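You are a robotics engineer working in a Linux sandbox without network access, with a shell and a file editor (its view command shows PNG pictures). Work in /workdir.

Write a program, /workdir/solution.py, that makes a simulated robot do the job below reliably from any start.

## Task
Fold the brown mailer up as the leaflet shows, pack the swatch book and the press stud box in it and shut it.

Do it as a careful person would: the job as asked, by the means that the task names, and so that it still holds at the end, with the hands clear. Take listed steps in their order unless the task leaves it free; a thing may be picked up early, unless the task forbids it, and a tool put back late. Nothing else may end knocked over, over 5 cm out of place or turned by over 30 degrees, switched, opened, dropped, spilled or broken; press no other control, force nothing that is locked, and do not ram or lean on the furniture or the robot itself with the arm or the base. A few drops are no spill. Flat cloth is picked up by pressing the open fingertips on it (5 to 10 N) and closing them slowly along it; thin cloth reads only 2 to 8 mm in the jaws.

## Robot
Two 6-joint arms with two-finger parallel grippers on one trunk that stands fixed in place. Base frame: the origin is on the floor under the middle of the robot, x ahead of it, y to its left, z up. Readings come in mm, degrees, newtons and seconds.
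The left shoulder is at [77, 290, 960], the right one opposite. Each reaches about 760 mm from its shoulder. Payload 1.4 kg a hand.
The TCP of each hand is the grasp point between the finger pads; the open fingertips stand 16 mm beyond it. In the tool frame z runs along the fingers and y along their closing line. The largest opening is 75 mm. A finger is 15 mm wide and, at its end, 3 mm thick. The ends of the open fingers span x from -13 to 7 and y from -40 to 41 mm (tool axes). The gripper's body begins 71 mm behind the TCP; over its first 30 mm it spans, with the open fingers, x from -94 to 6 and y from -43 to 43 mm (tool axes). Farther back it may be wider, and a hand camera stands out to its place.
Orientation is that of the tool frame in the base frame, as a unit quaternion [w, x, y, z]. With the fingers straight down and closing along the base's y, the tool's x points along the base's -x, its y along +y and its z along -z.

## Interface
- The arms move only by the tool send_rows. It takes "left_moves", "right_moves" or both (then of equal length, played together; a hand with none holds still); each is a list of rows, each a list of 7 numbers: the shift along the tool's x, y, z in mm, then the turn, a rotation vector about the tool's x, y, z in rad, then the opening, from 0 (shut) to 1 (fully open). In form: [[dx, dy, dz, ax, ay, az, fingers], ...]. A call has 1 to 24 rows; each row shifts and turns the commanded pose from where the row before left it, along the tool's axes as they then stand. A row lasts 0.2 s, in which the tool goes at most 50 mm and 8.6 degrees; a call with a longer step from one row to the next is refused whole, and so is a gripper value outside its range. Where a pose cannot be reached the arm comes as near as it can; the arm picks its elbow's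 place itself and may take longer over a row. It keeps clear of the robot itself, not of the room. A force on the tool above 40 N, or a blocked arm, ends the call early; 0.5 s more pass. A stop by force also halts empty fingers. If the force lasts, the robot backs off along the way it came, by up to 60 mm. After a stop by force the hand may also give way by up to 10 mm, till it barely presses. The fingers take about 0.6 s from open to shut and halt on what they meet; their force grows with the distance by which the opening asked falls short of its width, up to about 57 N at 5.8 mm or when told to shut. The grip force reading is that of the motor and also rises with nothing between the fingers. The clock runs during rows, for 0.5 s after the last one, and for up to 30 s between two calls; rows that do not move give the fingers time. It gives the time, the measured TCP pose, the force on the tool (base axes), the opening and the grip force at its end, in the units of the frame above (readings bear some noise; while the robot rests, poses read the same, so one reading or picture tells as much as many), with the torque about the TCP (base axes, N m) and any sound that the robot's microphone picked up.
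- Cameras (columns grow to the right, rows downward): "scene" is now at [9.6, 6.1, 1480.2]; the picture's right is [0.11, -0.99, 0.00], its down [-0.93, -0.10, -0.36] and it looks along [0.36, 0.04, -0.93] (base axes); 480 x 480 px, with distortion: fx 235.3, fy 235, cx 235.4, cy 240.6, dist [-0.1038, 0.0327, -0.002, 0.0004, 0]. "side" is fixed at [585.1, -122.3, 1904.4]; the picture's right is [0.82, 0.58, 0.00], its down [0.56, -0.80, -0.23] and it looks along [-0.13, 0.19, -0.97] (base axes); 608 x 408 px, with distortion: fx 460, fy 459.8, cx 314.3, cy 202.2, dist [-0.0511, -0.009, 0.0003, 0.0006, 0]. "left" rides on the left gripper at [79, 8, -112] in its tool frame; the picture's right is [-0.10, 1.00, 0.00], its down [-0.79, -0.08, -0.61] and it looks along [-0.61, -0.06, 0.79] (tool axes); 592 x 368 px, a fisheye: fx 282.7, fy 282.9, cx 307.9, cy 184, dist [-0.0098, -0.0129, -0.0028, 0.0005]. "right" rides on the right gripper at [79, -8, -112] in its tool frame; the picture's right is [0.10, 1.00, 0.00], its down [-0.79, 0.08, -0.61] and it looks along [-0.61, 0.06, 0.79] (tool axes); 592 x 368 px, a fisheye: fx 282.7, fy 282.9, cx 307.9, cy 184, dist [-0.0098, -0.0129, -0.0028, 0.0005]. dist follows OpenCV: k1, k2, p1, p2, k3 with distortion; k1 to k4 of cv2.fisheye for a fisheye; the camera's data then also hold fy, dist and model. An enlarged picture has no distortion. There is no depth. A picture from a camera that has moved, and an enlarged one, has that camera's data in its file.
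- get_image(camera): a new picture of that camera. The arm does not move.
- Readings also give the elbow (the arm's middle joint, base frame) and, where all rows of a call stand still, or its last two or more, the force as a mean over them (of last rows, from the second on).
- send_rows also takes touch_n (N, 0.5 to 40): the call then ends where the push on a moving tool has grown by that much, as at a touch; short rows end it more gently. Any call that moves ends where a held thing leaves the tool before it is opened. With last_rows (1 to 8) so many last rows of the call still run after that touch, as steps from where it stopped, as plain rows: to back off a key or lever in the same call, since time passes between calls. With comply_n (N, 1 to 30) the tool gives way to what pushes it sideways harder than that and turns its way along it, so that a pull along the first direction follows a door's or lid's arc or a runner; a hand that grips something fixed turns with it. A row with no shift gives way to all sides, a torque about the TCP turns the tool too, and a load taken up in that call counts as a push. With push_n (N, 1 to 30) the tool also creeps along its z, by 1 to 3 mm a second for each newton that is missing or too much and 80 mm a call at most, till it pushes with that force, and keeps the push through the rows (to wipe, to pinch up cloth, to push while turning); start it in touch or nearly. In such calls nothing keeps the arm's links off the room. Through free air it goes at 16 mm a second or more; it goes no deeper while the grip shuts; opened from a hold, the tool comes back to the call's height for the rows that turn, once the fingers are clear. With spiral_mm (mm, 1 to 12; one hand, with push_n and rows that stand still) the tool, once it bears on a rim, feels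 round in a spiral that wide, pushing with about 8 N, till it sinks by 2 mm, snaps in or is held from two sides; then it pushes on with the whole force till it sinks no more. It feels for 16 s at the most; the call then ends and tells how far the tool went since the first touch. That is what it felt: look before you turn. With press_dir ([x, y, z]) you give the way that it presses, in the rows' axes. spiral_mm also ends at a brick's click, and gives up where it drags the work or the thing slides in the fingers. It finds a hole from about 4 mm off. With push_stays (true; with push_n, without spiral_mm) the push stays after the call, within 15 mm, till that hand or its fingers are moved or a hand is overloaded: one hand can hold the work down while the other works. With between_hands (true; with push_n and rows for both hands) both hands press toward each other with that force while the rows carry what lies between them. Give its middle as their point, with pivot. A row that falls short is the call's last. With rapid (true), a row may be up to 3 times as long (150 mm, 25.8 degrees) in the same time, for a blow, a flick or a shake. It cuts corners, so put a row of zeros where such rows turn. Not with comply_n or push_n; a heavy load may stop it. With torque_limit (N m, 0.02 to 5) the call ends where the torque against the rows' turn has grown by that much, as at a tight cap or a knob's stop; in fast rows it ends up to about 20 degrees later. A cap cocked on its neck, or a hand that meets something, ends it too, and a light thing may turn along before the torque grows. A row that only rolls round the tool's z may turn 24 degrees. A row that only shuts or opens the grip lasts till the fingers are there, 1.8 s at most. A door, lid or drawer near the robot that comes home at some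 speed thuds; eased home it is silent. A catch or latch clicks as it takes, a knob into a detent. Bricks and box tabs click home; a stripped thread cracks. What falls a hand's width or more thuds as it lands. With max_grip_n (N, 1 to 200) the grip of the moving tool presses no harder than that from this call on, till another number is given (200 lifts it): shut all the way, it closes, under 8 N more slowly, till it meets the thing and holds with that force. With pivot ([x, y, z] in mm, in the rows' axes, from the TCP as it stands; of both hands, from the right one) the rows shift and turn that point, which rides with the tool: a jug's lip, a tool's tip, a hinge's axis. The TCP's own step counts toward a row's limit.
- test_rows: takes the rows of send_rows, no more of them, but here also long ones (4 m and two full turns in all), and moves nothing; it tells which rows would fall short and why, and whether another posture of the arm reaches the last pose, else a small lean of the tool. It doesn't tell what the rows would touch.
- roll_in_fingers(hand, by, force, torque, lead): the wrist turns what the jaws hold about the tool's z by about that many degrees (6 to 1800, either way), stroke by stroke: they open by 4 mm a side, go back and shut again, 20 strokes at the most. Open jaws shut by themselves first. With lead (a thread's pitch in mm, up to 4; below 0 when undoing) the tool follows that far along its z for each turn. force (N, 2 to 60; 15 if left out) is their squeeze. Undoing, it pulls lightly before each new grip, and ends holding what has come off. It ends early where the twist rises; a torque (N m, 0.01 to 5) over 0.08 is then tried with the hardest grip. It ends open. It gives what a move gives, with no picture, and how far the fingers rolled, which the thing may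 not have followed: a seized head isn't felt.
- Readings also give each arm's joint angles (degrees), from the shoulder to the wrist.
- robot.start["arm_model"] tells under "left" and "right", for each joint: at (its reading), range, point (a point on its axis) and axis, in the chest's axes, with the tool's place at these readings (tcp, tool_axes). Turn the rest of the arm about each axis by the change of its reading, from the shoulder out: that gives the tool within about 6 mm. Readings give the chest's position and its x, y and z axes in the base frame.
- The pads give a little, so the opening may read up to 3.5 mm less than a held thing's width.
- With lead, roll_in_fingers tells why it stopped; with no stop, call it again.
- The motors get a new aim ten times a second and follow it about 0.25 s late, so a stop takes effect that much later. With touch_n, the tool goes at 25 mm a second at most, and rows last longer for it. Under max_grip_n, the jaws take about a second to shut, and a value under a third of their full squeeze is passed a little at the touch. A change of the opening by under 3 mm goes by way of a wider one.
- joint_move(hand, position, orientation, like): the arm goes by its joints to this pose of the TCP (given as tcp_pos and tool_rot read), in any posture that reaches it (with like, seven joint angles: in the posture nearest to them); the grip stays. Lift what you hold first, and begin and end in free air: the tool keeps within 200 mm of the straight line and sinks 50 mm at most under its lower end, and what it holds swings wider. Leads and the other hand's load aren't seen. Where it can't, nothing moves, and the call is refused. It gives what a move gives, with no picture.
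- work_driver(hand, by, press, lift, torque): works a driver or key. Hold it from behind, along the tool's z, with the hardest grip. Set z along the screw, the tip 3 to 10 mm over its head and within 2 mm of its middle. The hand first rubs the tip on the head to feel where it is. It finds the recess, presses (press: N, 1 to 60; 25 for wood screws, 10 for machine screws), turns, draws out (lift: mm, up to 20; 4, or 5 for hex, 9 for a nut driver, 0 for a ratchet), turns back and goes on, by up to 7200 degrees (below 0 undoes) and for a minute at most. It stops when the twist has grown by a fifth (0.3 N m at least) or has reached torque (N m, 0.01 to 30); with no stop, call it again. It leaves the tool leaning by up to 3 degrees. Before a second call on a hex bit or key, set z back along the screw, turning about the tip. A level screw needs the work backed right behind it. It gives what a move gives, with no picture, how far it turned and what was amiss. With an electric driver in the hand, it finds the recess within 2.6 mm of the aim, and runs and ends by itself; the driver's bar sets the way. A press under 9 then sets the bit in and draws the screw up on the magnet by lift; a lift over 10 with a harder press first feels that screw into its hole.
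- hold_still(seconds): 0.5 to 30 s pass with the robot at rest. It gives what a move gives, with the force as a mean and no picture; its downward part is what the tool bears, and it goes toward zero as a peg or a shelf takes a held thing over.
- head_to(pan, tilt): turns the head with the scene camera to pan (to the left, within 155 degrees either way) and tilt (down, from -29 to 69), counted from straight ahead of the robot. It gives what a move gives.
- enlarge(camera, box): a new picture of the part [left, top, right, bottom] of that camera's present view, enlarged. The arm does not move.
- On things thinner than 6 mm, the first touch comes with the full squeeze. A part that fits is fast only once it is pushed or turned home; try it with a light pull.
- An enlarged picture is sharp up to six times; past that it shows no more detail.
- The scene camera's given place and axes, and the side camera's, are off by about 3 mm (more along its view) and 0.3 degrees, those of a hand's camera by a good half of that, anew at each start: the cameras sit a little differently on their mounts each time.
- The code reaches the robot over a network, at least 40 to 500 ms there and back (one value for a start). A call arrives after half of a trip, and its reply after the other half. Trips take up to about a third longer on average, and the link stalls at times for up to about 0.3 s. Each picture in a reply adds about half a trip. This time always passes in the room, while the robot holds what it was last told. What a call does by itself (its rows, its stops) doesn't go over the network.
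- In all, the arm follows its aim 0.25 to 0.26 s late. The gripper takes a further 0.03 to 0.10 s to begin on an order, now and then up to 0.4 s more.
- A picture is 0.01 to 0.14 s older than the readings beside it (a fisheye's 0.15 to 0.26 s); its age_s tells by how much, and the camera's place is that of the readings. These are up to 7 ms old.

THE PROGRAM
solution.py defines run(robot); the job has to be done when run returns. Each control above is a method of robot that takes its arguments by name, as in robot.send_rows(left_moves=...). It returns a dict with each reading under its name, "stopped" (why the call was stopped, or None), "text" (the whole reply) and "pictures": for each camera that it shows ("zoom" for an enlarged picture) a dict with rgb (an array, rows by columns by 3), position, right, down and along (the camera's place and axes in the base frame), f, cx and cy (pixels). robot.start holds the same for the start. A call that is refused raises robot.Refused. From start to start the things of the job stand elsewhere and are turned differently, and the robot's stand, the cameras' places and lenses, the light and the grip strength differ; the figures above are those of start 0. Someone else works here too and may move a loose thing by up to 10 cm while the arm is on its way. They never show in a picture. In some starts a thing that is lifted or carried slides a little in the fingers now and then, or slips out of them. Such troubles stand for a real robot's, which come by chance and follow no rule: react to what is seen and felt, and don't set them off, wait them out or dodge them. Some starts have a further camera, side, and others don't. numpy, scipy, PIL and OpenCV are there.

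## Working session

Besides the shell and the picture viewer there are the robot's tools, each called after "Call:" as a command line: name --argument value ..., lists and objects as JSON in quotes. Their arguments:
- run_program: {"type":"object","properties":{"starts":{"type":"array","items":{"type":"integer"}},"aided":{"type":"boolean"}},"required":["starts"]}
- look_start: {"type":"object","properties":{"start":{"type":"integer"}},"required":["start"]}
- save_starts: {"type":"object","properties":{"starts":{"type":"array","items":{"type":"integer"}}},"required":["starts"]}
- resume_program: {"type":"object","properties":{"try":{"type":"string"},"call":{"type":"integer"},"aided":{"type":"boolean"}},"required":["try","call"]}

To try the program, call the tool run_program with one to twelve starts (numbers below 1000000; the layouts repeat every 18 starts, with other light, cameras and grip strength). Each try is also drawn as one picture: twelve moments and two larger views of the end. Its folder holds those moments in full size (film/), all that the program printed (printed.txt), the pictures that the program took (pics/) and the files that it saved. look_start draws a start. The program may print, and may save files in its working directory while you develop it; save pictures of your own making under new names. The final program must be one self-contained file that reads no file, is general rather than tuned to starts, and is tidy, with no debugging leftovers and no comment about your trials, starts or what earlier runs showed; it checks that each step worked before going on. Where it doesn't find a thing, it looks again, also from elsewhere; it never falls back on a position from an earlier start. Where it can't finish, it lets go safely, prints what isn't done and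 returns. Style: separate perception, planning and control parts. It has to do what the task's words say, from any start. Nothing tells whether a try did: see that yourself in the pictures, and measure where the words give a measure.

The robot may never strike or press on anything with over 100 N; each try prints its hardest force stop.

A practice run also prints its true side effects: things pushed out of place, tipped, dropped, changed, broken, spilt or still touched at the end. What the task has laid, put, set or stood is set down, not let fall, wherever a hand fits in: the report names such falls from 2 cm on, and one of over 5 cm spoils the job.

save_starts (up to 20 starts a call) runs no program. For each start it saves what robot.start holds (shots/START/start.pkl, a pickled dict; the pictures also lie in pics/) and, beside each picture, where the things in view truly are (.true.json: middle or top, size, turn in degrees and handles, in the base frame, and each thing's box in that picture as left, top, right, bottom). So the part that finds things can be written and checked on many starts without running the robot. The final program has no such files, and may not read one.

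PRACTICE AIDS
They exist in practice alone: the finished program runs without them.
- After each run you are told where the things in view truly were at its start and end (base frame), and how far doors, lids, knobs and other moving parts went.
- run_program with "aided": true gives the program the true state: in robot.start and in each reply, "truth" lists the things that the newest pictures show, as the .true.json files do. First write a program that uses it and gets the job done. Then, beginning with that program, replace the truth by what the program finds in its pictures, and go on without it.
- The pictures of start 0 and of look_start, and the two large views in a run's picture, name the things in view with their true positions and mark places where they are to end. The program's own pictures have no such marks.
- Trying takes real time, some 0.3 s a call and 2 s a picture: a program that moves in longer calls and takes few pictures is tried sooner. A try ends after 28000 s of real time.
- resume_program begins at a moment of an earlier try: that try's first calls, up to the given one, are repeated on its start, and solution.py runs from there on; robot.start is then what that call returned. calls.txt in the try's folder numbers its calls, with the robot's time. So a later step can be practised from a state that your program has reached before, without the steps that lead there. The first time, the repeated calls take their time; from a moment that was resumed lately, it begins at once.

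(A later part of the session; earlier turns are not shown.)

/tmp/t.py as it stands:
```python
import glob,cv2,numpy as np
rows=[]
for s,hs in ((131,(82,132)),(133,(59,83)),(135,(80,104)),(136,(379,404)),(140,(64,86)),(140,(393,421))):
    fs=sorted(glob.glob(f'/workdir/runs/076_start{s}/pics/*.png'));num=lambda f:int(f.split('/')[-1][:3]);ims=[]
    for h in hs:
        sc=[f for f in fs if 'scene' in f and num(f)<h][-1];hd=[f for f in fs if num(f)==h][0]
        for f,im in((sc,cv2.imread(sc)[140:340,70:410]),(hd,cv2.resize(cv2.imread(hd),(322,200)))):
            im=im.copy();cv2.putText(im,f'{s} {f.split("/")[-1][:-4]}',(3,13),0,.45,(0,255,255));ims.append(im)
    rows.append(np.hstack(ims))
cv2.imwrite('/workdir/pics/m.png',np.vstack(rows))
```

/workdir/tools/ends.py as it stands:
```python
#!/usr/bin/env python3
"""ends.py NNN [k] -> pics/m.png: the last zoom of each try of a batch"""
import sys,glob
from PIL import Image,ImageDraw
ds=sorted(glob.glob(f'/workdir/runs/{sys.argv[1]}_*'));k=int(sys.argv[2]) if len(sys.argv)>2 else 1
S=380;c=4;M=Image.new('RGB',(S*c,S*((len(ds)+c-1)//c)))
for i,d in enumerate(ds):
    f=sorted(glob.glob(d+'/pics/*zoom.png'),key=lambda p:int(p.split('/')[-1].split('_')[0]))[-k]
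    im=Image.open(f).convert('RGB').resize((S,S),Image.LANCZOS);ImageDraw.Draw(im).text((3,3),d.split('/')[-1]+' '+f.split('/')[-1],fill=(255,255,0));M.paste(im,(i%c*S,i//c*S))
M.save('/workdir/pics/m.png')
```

Call:
run_program --starts '[127,130,132,137,139,143]' --aided false

```text
start 127: the program ran to its end; ended at 935 s after 418 calls; force stops 0; side effects: none; picture: runs/077_start127/film.png
truly, at the start (base frame, mm): brown mailer middle [400.0, 24.0, 741.0], turned -99.0 degrees; swatch book middle [398.0, 350.0, 748.0], turned 32.0 degrees; brown mailer inside top [404.0, 23.0, 743.0], turned -99.0 degrees; press stud box middle [481.0, -319.0, 749.0], turned -173.0 degrees; brown mailer right front ear middle [294.0, -87.0, 741.0], turned to -0.0 degrees (shut 90.0, open 0.0); brown mailer right outer wall middle [380.0, -109.0, 741.0], turned to -0.0 degrees (shut 90.0, open 0.0); brown mailer right wall top middle [375.0, -142.0, 741.0], turned to 0.0 degrees (shut 90.0, open 0.0); brown mailer right inner wall middle [370.0, -175.0, 741.0], turned to 0.0 degrees (shut 90.0, open 0.0); brown mailer left front ear middle [332.0, 162.0, 741.0], turned to -0.0 degrees (shut 90.0, open 0.0); brown mailer front wall middle [312.0, 37.0, 741.0], turned to 0.0 degrees (shut 90.0, open 0.0); brown mailer right back ear middle [468.0, -114.0, 741.0], turned to 0.0 degrees (shut 90.0, open 0.0); brown mailer left outer wall middle [421.0, 156.0, 741.0], turned to -0.0 degrees (shut 90.0, open 0.0); brown mailer left wall top middle [426.0, 190.0, 741.0], turned to 0.0 degrees (shut 90.0, open 0.0); brown mailer left inner wall middle [431.0, 223.0, 741.0], turned to 0.0 degrees (shut 90.0, open 0.0); brown mailer back wall middle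 [489.0, 10.0, 741.0], turned to -0.0 degrees (shut 90.0, open 0.0); brown mailer right lid wing middle [559.0, -116.0, 741.0], turned to 0.0 degrees (shut 90.0, open 0.0)
truly, at the end (base frame, mm): brown mailer middle [395.0, 1.0, 741.0], turned -91.0 degrees; swatch book middle [400.0, 0.0, 751.0], turned -90.0 degrees; brown mailer inside top [399.0, 1.0, 743.0], turned -91.0 degrees; press stud box middle [397.0, 2.0, 769.0], turned -90.0 degrees; brown mailer left front ear middle [362.0, 102.0, 772.0], turned to 89.5 degrees (shut 90.0, open 0.0); brown mailer left wall top middle [397.0, 101.0, 802.0], turned to 93.2 degrees (shut 90.0, open 0.0); brown mailer right front ear middle [359.0, -98.0, 772.0], turned to 89.5 degrees (shut 90.0, open 0.0); brown mailer right wall top middle [394.0, -99.0, 802.0], turned to 93.2 degrees (shut 90.0, open 0.0); brown mailer left outer wall middle [397.0, 105.0, 772.0], turned to 89.5 degrees (shut 90.0, open 0.0); brown mailer right outer wall middle [394.0, -102.0, 772.0], turned to 89.5 degrees (shut 90.0, open 0.0); brown mailer left inner wall middle [397.0, 98.0, 772.0], turned to 86.2 degrees (shut 90.0, open 0.0); brown mailer left lid wing middle [399.0, 91.0, 778.0], turned to 95.1 degrees (shut 90.0, open 0.0); brown mailer right inner wall middle [394.0, -95.0, 772.0], turned to 86.1 degrees (shut 90.0, open 0.0)
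truly, parts that move: brown mailer right front ear turns from 90 (shut) to 0 (open) degrees: -0 at the start, -13.4 to 165.9 on the way, 89.5 at the end; brown mailer right outer wall turns from 90 (shut) to 0 (open) degrees: -0 at the start, -1.7 to 90.4 on the way, 89.5 at the end; brown mailer right wall top turns from 90 (shut) to 0 (open) degrees: 0 at the start, 0 to 98.7 on the way, 93.2 at the end; brown mailer right inner wall turns from 90 (shut) to 0 (open) degrees: 0 at the start, 0 to 110.1 on the way, 86.1 at the end; brown mailer left front ear turns from 90 (shut) to 0 (open) degrees: -0 at the start, -11.9 to 143.9 on the way, 89.5 at the end; brown mailer front wall turns from 90 (shut) to 0 (open) degrees: 0 at the start, 0 to 140.5 on the way, 85.9 at the end; brown mailer right back ear turns from 90 (shut) to 0 (open) degrees: 0 at the start, -0.5 to 158 on the way, 89.5 at the end; brown mailer left outer wall turns from 90 (shut) to 0 (open) degrees: -0 at the start, -0 to 90.4 on the way, 89.5 at the end
The mailer is folded, packed and shut.

start 130: the program ran to its end; ended at 988 s after 425 calls; force stops 0; side effects: none; picture: runs/077_start130/film.png
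truly, at the start (base frame, mm): brown mailer middle [392.0, 17.0, 741.0], turned -78.0 degrees; swatch book middle [392.0, 331.0, 748.0], turned 174.0 degrees; brown mailer inside top [396.0, 17.0, 743.0], turned -78.0 degrees; press stud box middle [499.0, -304.0, 749.0], turned -152.0 degrees; brown mailer right front ear middle [331.0, -125.0, 741.0], turned to -0.0 degrees (shut 90.0, open 0.0); brown mailer right outer wall middle [419.0, -115.0, 741.0], turned to -0.0 degrees (shut 90.0, open 0.0); brown mailer front wall middle [305.0, -1.0, 741.0], turned to 0.0 degrees (shut 90.0, open 0.0); brown mailer right wall top middle [426.0, -148.0, 741.0], turned to 0.0 degrees (shut 90.0, open 0.0); brown mailer right inner wall middle [433.0, -180.0, 741.0], turned to 0.0 degrees (shut 90.0, open 0.0); brown mailer right back ear middle [504.0, -89.0, 741.0], turned to 0.0 degrees (shut 90.0, open 0.0); brown mailer back wall middle [480.0, 35.0, 741.0], turned to -0.0 degrees (shut 90.0, open 0.0); brown mailer left front ear middle [280.0, 122.0, 741.0], turned to -0.0 degrees (shut 90.0, open 0.0); brown mailer left outer wall middle [365.0, 148.0, 741.0], turned to -0.0 degrees (shut 90.0, open 0.0); brown mailer right lid wing middle [590.0, -60.0, 741.0], turned to 0.0 degrees (shut 90.0, open 0.0); brown mailer left wall top middle [358.0, 181.0, 741.0], turned to 0.0 degrees (shut 90.0, open 0.0); brown mailer lid middle [566.0, 52.0, 741.0], turned to -0.0 degrees (shut 90.0, open 0.0)
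truly, at the end (base frame, mm): brown mailer middle [399.0, -5.0, 741.0], turned -89.0 degrees; swatch book middle [403.0, -8.0, 751.0], turned 91.0 degrees; brown mailer inside top [403.0, -5.0, 743.0], turned -89.0 degrees; press stud box middle [400.0, -6.0, 769.0], turned -89.0 degrees; brown mailer left front ear middle [362.0, 95.0, 773.0], turned to 89.5 degrees (shut 90.0, open 0.0); brown mailer right front ear middle [365.0, -106.0, 773.0], turned to 89.5 degrees (shut 90.0, open 0.0); brown mailer left wall top middle [398.0, 95.0, 802.0], turned to 92.0 degrees (shut 90.0, open 0.0); brown mailer right wall top middle [400.0, -105.0, 802.0], turned to 90.5 degrees (shut 90.0, open 0.0); brown mailer left outer wall middle [398.0, 99.0, 772.0], turned to 89.5 degrees (shut 90.0, open 0.0); brown mailer right outer wall middle [401.0, -109.0, 772.0], turned to 89.5 degrees (shut 90.0, open 0.0); brown mailer left inner wall middle [398.0, 91.0, 772.0], turned to 87.4 degrees (shut 90.0, open 0.0); mailer leaflet middle [631.0, 411.0, 873.0], turned -93.0 degrees; brown mailer right inner wall middle [400.0, -101.0, 772.0], turned to 88.8 degrees (shut 90.0, open 0.0); brown mailer left lid wing middle [401.0, 85.0, 778.0], turned to 95.3 degrees (shut 90.0, open 0.0); brown mailer right lid wing middle [403.0, -95.0, 778.0], turned to 95.3 degrees (shut 90.0, open 0.0)
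truly, parts that move: brown mailer right front ear turns from 90 (shut) to 0 (open) degrees: -0 at the start, -13.1 to 168.2 on the way, 89.5 at the end; brown mailer right outer wall turns from 90 (shut) to 0 (open) degrees: -0 at the start, -1.6 to 90.4 on the way, 89.5 at the end; brown mailer front wall turns from 90 (shut) to 0 (open) degrees: 0 at the start, 0 to 140.3 on the way, 84.7 at the end; brown mailer right wall top turns from 90 (shut) to 0 (open) degrees: 0 at the start, 0 to 94.6 on the way, 90.5 at the end; brown mailer right inner wall turns from 90 (shut) to 0 (open) degrees: 0 at the start, 0 to 111.3 on the way, 88.8 at the end; brown mailer right back ear turns from 90 (shut) to 0 (open) degrees: 0 at the start, -0.5 to 157.5 on the way, 89.5 at the end; brown mailer back wall turns from 90 (shut) to 0 (open) degrees: -0 at the start, -0 to 89 on the way, 88.8 at the end; brown mailer left front ear turns from 90 (shut) to 0 (open) degrees: -0 at the start, -11.5 to 144.5 on the way, 89.5 at the end
The mailer is folded, packed and shut.

start 132: the program ran to its end; ended at 1053 s after 435 calls; force stops 0; side effects: none; picture: runs/077_start132/film.png
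truly, at the start (base frame, mm): brown mailer middle [328.0, 57.0, 741.0], turned -76.0 degrees; swatch book middle [408.0, 424.0, 748.0], turned 2.0 degrees; brown mailer inside top [332.0, 58.0, 743.0], turned -76.0 degrees; press stud box middle [271.0, -205.0, 749.0], turned 159.0 degrees; brown mailer left outer wall middle [295.0, 187.0, 741.0], turned to -0.0 degrees (shut 90.0, open 0.0); brown mailer left wall top middle [287.0, 220.0, 741.0], turned to 0.0 degrees (shut 90.0, open 0.0); brown mailer right front ear middle [274.0, -87.0, 741.0], turned to -0.0 degrees (shut 90.0, open 0.0); brown mailer left back ear middle [383.0, 201.0, 741.0], turned to 0.0 degrees (shut 90.0, open 0.0); brown mailer left inner wall middle [279.0, 252.0, 741.0], turned to 0.0 degrees (shut 90.0, open 0.0); brown mailer front wall middle [242.0, 35.0, 741.0], turned to 0.0 degrees (shut 90.0, open 0.0); brown mailer right outer wall middle [361.0, -73.0, 741.0], turned to -0.0 degrees (shut 90.0, open 0.0); brown mailer right wall top middle [369.0, -106.0, 741.0], turned to 0.0 degrees (shut 90.0, open 0.0); brown mailer left front ear middle [212.0, 158.0, 741.0], turned to -0.0 degrees (shut 90.0, open 0.0); brown mailer left lid wing middle [473.0, 212.0, 741.0], turned to 0.0 degrees (shut 90.0, open 0.0); brown mailer right inner wall middle [377.0, -138.0, 741.0], turned to 0.0 degrees (shut 90.0, open 0.0); brown mailer back wall middle [415.0, 79.0, 741.0], turned to -0.0 degrees (shut 90.0, open 0.0)
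truly, at the end (base frame, mm): brown mailer middle [411.0, -25.0, 741.0], turned -88.0 degrees; swatch book middle [414.0, -26.0, 751.0], turned -87.0 degrees; brown mailer inside top [415.0, -25.0, 743.0], turned -88.0 degrees; press stud box middle [415.0, -25.0, 769.0], turned 92.0 degrees; brown mailer right front ear middle [380.0, -126.0, 773.0], turned to 89.5 degrees (shut 90.0, open 0.0); brown mailer right wall top middle [415.0, -125.0, 802.0], turned to 92.7 degrees (shut 90.0, open 0.0); brown mailer right outer wall middle [415.0, -128.0, 772.0], turned to 89.5 degrees (shut 90.0, open 0.0); brown mailer right inner wall middle [415.0, -121.0, 772.0], turned to 86.6 degrees (shut 90.0, open 0.0); brown mailer right lid wing middle [417.0, -115.0, 778.0], turned to 95.2 degrees (shut 90.0, open 0.0); mailer leaflet middle [631.0, 513.0, 873.0], turned -93.0 degrees; brown mailer left front ear middle [372.0, 74.0, 773.0], turned to 89.5 degrees (shut 90.0, open 0.0); brown mailer left wall top middle [408.0, 75.0, 802.0], turned to 93.1 degrees (shut 90.0, open 0.0)
truly, parts that move: brown mailer left outer wall turns from 90 (shut) to 0 (open) degrees: -0 at the start, -0 to 90.4 on the way, 89.5 at the end; brown mailer left wall top turns from 90 (shut) to 0 (open) degrees: 0 at the start, -0.8 to 98.1 on the way, 93.1 at the end; brown mailer right front ear turns from 90 (shut) to 0 (open) degrees: -0 at the start, -12.1 to 170 on the way, 89.5 at the end; brown mailer left back ear turns from 90 (shut) to 0 (open) degrees: 0 at the start, -4.2 to 141.2 on the way, 89.5 at the end; brown mailer left inner wall turns from 90 (shut) to 0 (open) degrees: 0 at the start, 0 to 105.3 on the way, 86.1 at the end; brown mailer front wall turns from 90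 (shut) to 0 (open) degrees: 0 at the start, 0 to 139.3 on the way, 85.3 at the end; brown mailer right outer wall turns from 90 (shut) to 0 (open) degrees: -0 at the start, -1.8 to 90.4 on the way, 89.5 at the end; brown mailer right wall top turns from 90 (shut) to 0 (open) degrees: 0 at the start, 0 to 94.1 on the way, 92.7 at the end
The mailer is folded, packed and shut.

start 137: the program ran to its end; ended at 1083 s after 492 calls; force stops 0; side effects: none; picture: runs/077_start137/film.png
truly, at the start (base frame, mm): brown mailer middle [420.0, 137.0, 741.0], turned -108.0 degrees; swatch book middle [454.0, 479.0, 748.0], turned 60.0 degrees; brown mailer inside top [424.0, 135.0, 743.0], turned -108.0 degrees; press stud box middle [447.0, -227.0, 749.0], turned 63.0 degrees; brown mailer front wall middle [335.0, 163.0, 741.0], turned to 0.0 degrees (shut 90.0, open 0.0); brown mailer left front ear middle [374.0, 283.0, 741.0], turned to -0.0 degrees (shut 90.0, open 0.0); brown mailer right inner wall middle [360.0, -55.0, 741.0], turned to 0.0 degrees (shut 90.0, open 0.0); brown mailer right wall top middle [370.0, -24.0, 741.0], turned to 0.0 degrees (shut 90.0, open 0.0); brown mailer right front ear middle [298.0, 43.0, 741.0], turned to -0.0 degrees (shut 90.0, open 0.0); brown mailer left outer wall middle [460.0, 264.0, 741.0], turned to -0.0 degrees (shut 90.0, open 0.0); brown mailer right outer wall middle [380.0, 9.0, 741.0], turned to -0.0 degrees (shut 90.0, open 0.0); brown mailer left wall top middle [471.0, 297.0, 741.0], turned to 0.0 degrees (shut 90.0, open 0.0); brown mailer left inner wall middle [481.0, 328.0, 741.0], turned to 0.0 degrees (shut 90.0, open 0.0); brown mailer right back ear middle [466.0, -10.0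, 741.0], turned to 0.0 degrees (shut 90.0, open 0.0); brown mailer left back ear middle [542.0, 230.0, 741.0], turned to 0.0 degrees (shut 90.0, open 0.0); brown mailer back wall middle [506.0, 109.0, 741.0], turned to -0.0 degrees (shut 90.0, open 0.0)
truly, at the end (base frame, mm): brown mailer middle [395.0, -4.0, 741.0], turned -91.0 degrees; swatch book middle [396.0, -5.0, 751.0], turned -90.0 degrees; brown mailer inside top [399.0, -4.0, 743.0], turned -91.0 degrees; press stud box middle [397.0, 3.0, 769.0], turned 90.0 degrees; brown mailer right front ear middle [357.0, -103.0, 773.0], turned to 89.5 degrees (shut 90.0, open 0.0); brown mailer right wall top middle [393.0, -104.0, 803.0], turned to 90.0 degrees (shut 90.0, open 0.0); brown mailer left front ear middle [361.0, 97.0, 773.0], turned to 89.5 degrees (shut 90.0, open 0.0); brown mailer left wall top middle [396.0, 97.0, 803.0], turned to 87.2 degrees (shut 90.0, open 0.0); brown mailer right outer wall middle [393.0, -107.0, 772.0], turned to 89.5 degrees (shut 90.0, open 0.0); brown mailer right inner wall middle [393.0, -100.0, 773.0], turned to 89.3 degrees (shut 90.0, open 0.0); brown mailer left outer wall middle [397.0, 100.0, 772.0], turned to 89.5 degrees (shut 90.0, open 0.0); brown mailer right lid wing middle [395.0, -94.0, 778.0], turned to 95.2 degrees (shut 90.0, open 0.0); brown mailer left inner wall middle [396.0, 93.0, 773.0], turned to 92.1 degrees (shut 90.0, open 0.0)
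truly, parts that move: brown mailer front wall turns from 90 (shut) to 0 (open) degrees: 0 at the start, 0 to 138.3 on the way, 84.9 at the end; brown mailer left front ear turns from 90 (shut) to 0 (open) degrees: -0 at the start, -7.3 to 141.9 on the way, 89.5 at the end; brown mailer right inner wall turns from 90 (shut) to 0 (open) degrees: 0 at the start, 0 to 111.3 on the way, 89.3 at the end; brown mailer right wall top turns from 90 (shut) to 0 (open) degrees: 0 at the start, 0 to 97.6 on the way, 90 at the end; brown mailer right front ear turns from 90 (shut) to 0 (open) degrees: -0 at the start, -11.4 to 167.2 on the way, 89.5 at the end; brown mailer left outer wall turns from 90 (shut) to 0 (open) degrees: -0 at the start, -0 to 90.4 on the way, 89.5 at the end; brown mailer right outer wall turns from 90 (shut) to 0 (open) degrees: -0 at the start, -2 to 90.4 on the way, 89.5 at the end; brown mailer left wall top turns from 90 (shut) to 0 (open) degrees: 0 at the start, -0.8 to 88.7 on the way, 87.2 at the end
The mailer is folded, packed and shut.

start 139: the program ran to its end; ended at 994 s after 425 calls; force stops 0; side effects: none; picture: runs/077_start139/film.png
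truly, at the start (base frame, mm): brown mailer middle [373.0, 2.0, 741.0], turned -81.0 degrees; swatch book middle [355.0, 390.0, 748.0], turned 65.0 degrees; brown mailer inside top [377.0, 2.0, 743.0], turned -81.0 degrees; press stud box middle [308.0, -296.0, 749.0], turned 6.0 degrees; brown mailer left front ear middle [267.0, 113.0, 741.0], turned to -0.0 degrees (shut 90.0, open 0.0); brown mailer left wall top middle [347.0, 168.0, 741.0], turned to 0.0 degrees (shut 90.0, open 0.0); brown mailer left inner wall middle [342.0, 200.0, 741.0], turned to 0.0 degrees (shut 90.0, open 0.0); brown mailer left outer wall middle [353.0, 134.0, 741.0], turned to -0.0 degrees (shut 90.0, open 0.0); brown mailer right front ear middle [305.0, -136.0, 741.0], turned to -0.0 degrees (shut 90.0, open 0.0); brown mailer front wall middle [285.0, -12.0, 741.0], turned to 0.0 degrees (shut 90.0, open 0.0); brown mailer left back ear middle [441.0, 140.0, 741.0], turned to 0.0 degrees (shut 90.0, open 0.0); brown mailer right outer wall middle [394.0, -131.0, 741.0], turned to -0.0 degrees (shut 90.0, open 0.0); brown mailer right wall top middle [399.0, -164.0, 741.0], turned to 0.0 degrees (shut 90.0, open 0.0); brown mailer right inner wall middle [404.0, -197.0, 741.0], turned to 0.0 degrees (shut 90.0, open 0.0); brown mailer back wall middle [462.0, 15.0, 741.0], turned to -0.0 degrees (shut 90.0, open 0.0); brown mailer right back ear middle [480.0, -109.0, 741.0], turned to 0.0 degrees (shut 90.0, open 0.0)
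truly, at the end (base frame, mm): brown mailer middle [400.0, 16.0, 741.0], turned -84.0 degrees; swatch book middle [406.0, 15.0, 751.0], turned -82.0 degrees; brown mailer inside top [404.0, 17.0, 743.0], turned -84.0 degrees; press stud box middle [400.0, 21.0, 769.0], turned 98.0 degrees; brown mailer left wall top middle [389.0, 116.0, 802.0], turned to 93.1 degrees (shut 90.0, open 0.0); brown mailer left front ear middle [353.0, 112.0, 773.0], turned to 89.5 degrees (shut 90.0, open 0.0); brown mailer left outer wall middle [388.0, 119.0, 772.0], turned to 89.5 degrees (shut 90.0, open 0.0); brown mailer left inner wall middle [389.0, 112.0, 772.0], turned to 86.2 degrees (shut 90.0, open 0.0); brown mailer left lid wing middle [391.0, 105.0, 778.0], turned to 98.4 degrees (shut 90.0, open 0.0); mailer leaflet middle [621.0, 462.0, 873.0], turned -94.0 degrees; brown mailer right front ear middle [375.0, -87.0, 773.0], turned to 89.5 degrees (shut 90.0, open 0.0); brown mailer left back ear middle [421.0, 120.0, 771.0], turned to 89.5 degrees (shut 90.0, open 0.0); brown mailer right wall top middle [411.0, -83.0, 802.0], turned to 93.0 degrees (shut 90.0, open 0.0)
truly, parts that move: brown mailer left front ear turns from 90 (shut) to 0 (open) degrees: -0 at the start, -12.1 to 143.1 on the way, 89.5 at the end; brown mailer left wall top turns from 90 (shut) to 0 (open) degrees: 0 at the start, -0.9 to 97.7 on the way, 93.1 at the end; brown mailer left inner wall turns from 90 (shut) to 0 (open) degrees: 0 at the start, 0 to 110.6 on the way, 86.2 at the end; brown mailer left outer wall turns from 90 (shut) to 0 (open) degrees: -0 at the start, -0 to 90.4 on the way, 89.5 at the end; brown mailer right front ear turns from 90 (shut) to 0 (open) degrees: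 -0 at the start, -13.6 to 165.5 on the way, 89.5 at the end; brown mailer front wall turns from 90 (shut) to 0 (open) degrees: 0 at the start, 0 to 140.6 on the way, 85 at the end; brown mailer left back ear turns from 90 (shut) to 0 (open) degrees: 0 at the start, -4 to 143.3 on the way, 89.5 at the end; brown mailer right outer wall turns from 90 (shut) to 0 (open) degrees: -0 at the start, -1.7 to 90.4 on the way, 89.6 at the end
The mailer is folded, packed and shut.

start 143: the program ran to its end; ended at 1113 s after 432 calls; force stops 0; side effects: none; picture: runs/077_start143/film.png
truly, at the start (base frame, mm): brown mailer middle [436.0, -67.0, 742.0], turned -41.0 degrees; swatch book middle [352.0, 316.0, 748.0], turned -63.0 degrees; brown mailer inside top [439.0, -64.0, 743.0], turned -41.0 degrees; press stud box middle [365.0, -264.0, 749.0], turned 26.0 degrees; brown mailer front wall middle [378.0, -134.0, 742.0], turned to -0.0 degrees (shut 90.0, open 0.0); brown mailer right front ear middle [474.0, -216.0, 742.0], turned to -0.0 degrees (shut 90.0, open 0.0); brown mailer left front ear middle [283.0, -51.0, 742.0], turned to -0.0 degrees (shut 90.0, open 0.0); brown mailer left inner wall middle [284.0, 65.0, 742.0], turned to 0.0 degrees (shut 90.0, open 0.0); brown mailer right outer wall middle [537.0, -155.0, 742.0], turned to 0.0 degrees (shut 90.0, open 0.0); brown mailer left wall top middle [309.0, 43.0, 742.0], turned to 0.0 degrees (shut 90.0, open 0.0); brown mailer left outer wall middle [335.0, 21.0, 742.0], turned to 0.0 degrees (shut 90.0, open 0.0); brown mailer left back ear middle [399.0, 82.0, 741.0], turned to 0.0 degrees (shut 90.0, open 0.0); brown mailer right wall top middle [563.0, -177.0, 742.0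], turned to 0.0 degrees (shut 90.0, open 0.0); brown mailer back wall middle [495.0, 1.0, 741.0], turned to 0.0 degrees (shut 90.0, open 0.0); brown mailer left lid wing middle [466.0, 143.0, 742.0], turned to 0.0 degrees (shut 90.0, open 0.0); brown mailer right inner wall middle [588.0, -199.0, 742.0], turned to -0.0 degrees (shut 90.0, open 0.0)
truly, at the end (base frame, mm): brown mailer middle [400.0, -11.0, 741.0], turned -84.0 degrees; swatch book middle [405.0, -14.0, 751.0], turned 96.0 degrees; brown mailer inside top [404.0, -10.0, 743.0], turned -84.0 degrees; press stud box middle [403.0, -8.0, 769.0], turned 97.0 degrees; brown mailer right front ear middle [376.0, -114.0, 772.0], turned to 89.5 degrees (shut 90.0, open 0.0); brown mailer right wall top middle [410.0, -110.0, 802.0], turned to 92.6 degrees (shut 90.0, open 0.0); brown mailer right outer wall middle [411.0, -114.0, 772.0], turned to 89.6 degrees (shut 90.0, open 0.0); brown mailer right inner wall middle [410.0, -107.0, 772.0], turned to 86.7 degrees (shut 90.0, open 0.0); mailer leaflet middle [618.0, 410.0, 873.0], turned -90.0 degrees; brown mailer left wall top middle [391.0, 89.0, 802.0], turned to 93.0 degrees (shut 90.0, open 0.0); brown mailer right lid wing middle [409.0, -100.0, 778.0], turned to 96.7 degrees (shut 90.0, open 0.0); brown mailer left front ear middle [356.0, 86.0, 772.0], turned to 89.5 degrees (shut 90.0, open 0.0); brown mailer left outer wall middle [390.0, 92.0, 772.0], turned to 89.6 degrees (shut 90.0, open 0.0)
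truly, parts that move: brown mailer front wall turns from 90 (shut) to 0 (open) degrees: -0 at the start, -0 to 140.8 on the way, 86 at the end; brown mailer right front ear turns from 90 (shut) to 0 (open) degrees: -0 at the start, -14 to 169.3 on the way, 89.5 at the end; brown mailer left front ear turns from 90 (shut) to 0 (open) degrees: -0 at the start, -12.4 to 142.2 on the way, 89.5 at the end; brown mailer left inner wall turns from 90 (shut) to 0 (open) degrees: 0 at the start, 0 to 111.8 on the way, 86.2 at the end; brown mailer right outer wall turns from 90 (shut) to 0 (open) degrees: 0 at the start, -1.9 to 90.5 on the way, 89.6 at the end; brown mailer left wall top turns from 90 (shut) to 0 (open) degrees: 0 at the start, -0.8 to 97.6 on the way, 93 at the end; brown mailer left outer wall turns from 90 (shut) to 0 (open) degrees: 0 at the start, 0 to 90.4 on the way, 89.6 at the end; brown mailer left back ear turns from 90 (shut) to 0 (open) degrees: 0 at the start, -3.7 to 143.1 on the way, 89.5 at the end
The mailer is folded, packed and shut.
```

```bash
cd /workdir; python3 tools/ends.py 077; for d in runs/077_*; do echo $d $(ls $d/pics/*.png | grep -v "/000_" | grep "left\|right" | sed 's/.*\///; s/.png//; s/_left/L/; s/_right/R/' | awk '$1+0>55' | tr '\n' ' ') "| JM:" $(grep joint_move $d/calls.txt | cut -d' ' -f1 | tr '\n' ' '); done; awk '$1>=45&&($1<=135||$1>=335&&$1<=425){n=$4; sub("send_rows","s",n); sub("enlarge","E",n); sub("get_image","IMG" $1,n); sub("joint_move","JM",n); printf "%s%s ", n, (n=="s"?sprintf("%.0f",$2-t):"")} {t=$2}' runs/077_start137/calls.txt; cmp solution.py bak/final_076.py && echo same
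```

```text
runs/077_start127 062L 082R 342L 366R | JM: 1 2 4 5 229 239 276 288
runs/077_start130 064L 085R 351L 375R | JM: 1 2 4 5 231 233 275 283 285
runs/077_start132 064R 340L 359L 383R | JM: 1 2 4 5 223 225 272 274
runs/077_start137 064R 415L 440R | JM: 1 2 4 5 239 261 263 265 271 281 328 330 332 334 336 338 340 342 344 346 348 480 490
runs/077_start139 062L 083R 344L 368R | JM: 1 2 4 5 229 238 270 278 290 415 423
runs/077_start143 064L 085R 352L 377R | JM: 1 2 4 5 234 242 252 421 430
IMG45 E IMG47 E IMG49 E s3 IMG52 s2 s2 s2 s2 s2 s2 s1 s1 s1 s2 s3 s4 s1 E s3 s5 s5 s3 E s2 s1 E s3 s6 s3 E s4 E s5 s2 s2 E s4 s2 s2 s3 s2 s2 s2 s2 s3 s2 s3 s1 s2 s1 s2 s3 s2 s1 s2 s1 s3 s2 s1 s4 s2 s4 s3 E s2 s2 s2 s3 s2 s1 s2 s1 s4 hold_still s3 E s3 s4 s3 s2 s2 s2 E s4 s2 s2 s2 s1 JM s1 JM s1 JM s1 JM s1 JM s1 JM s1 JM s1 s2 s2 s1 s1 s2 s2 E s6 s1 s2 s2 s3 E E IMG364 E s3 IMG367 s2 s2 s2 s2 s2 s4 s4 s3 s2 s2 s1 s1 s1 s1 s3 s5 E s1 E E IMG388 E s4 IMG391 s2 s2 s2 s2 s2 s3 s3 s2 s2 s1 s1 s1 s1 s4 s5 E E s6 s2 s2 E s4 s2 s2 s3 s5 s2 s1 s1 s2 s6 hold_still s4 E same
```

View /workdir/pics/m.png

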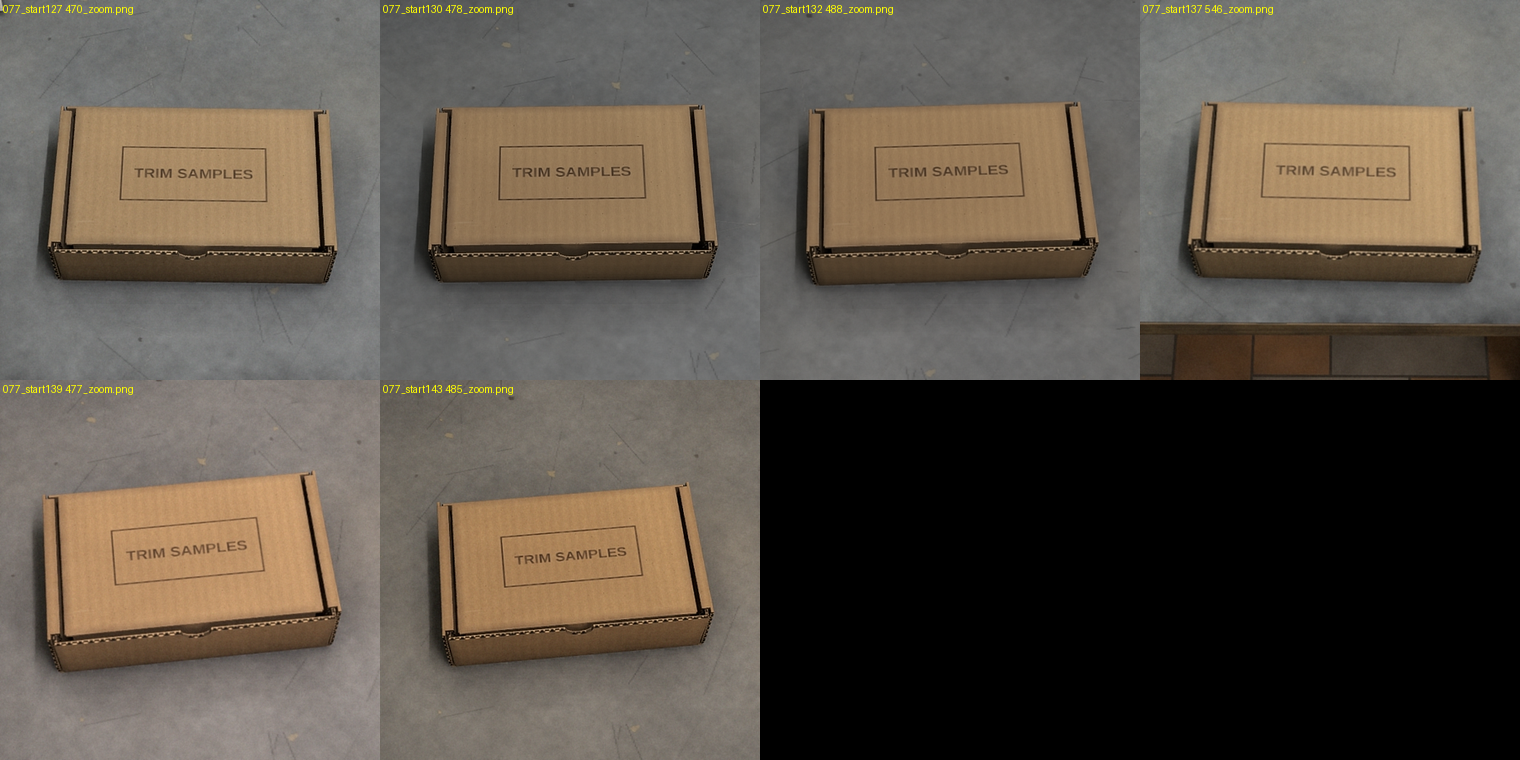

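```bash
cd /workdir; awk '$1>=288&&$1<=330{n=$4; sub("send_rows","s",n); sub("enlarge","E",n); sub("get_image","IMG",n); sub("joint_move","JM",n); printf "%s%s ", n, (n=="s"?sprintf("%.0f",$2-t):"")} {t=$2}' runs/077_start132/calls.txt; sed -i 's/^for s,hs in .*/for s,hs in ((132,(340,359)),):/; s/076_start/077_start/' /tmp/t.py; python3 /tmp/t.py
```

```text
E E IMG E s3 IMG s2 s2 s1 s1 s2 s1 s2 s1 s1 s3 s1 s2 s1 E E IMG E s3 IMG s2 s2 s2 s2 s2 s4 s3 s2 s2 s1 s1 s1 s2 s3 s5 E s1 E 
```

View /workdir/pics/m.png

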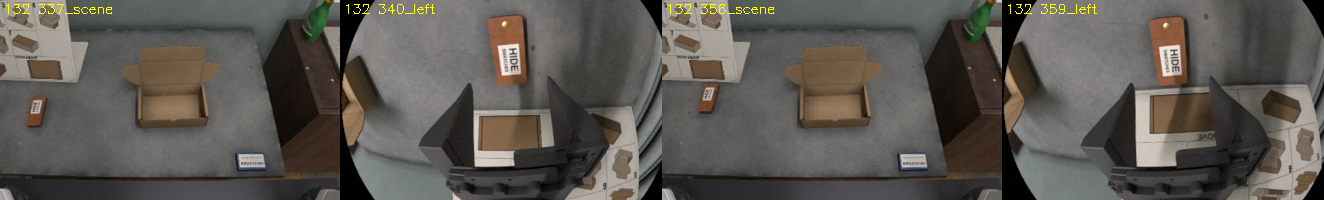

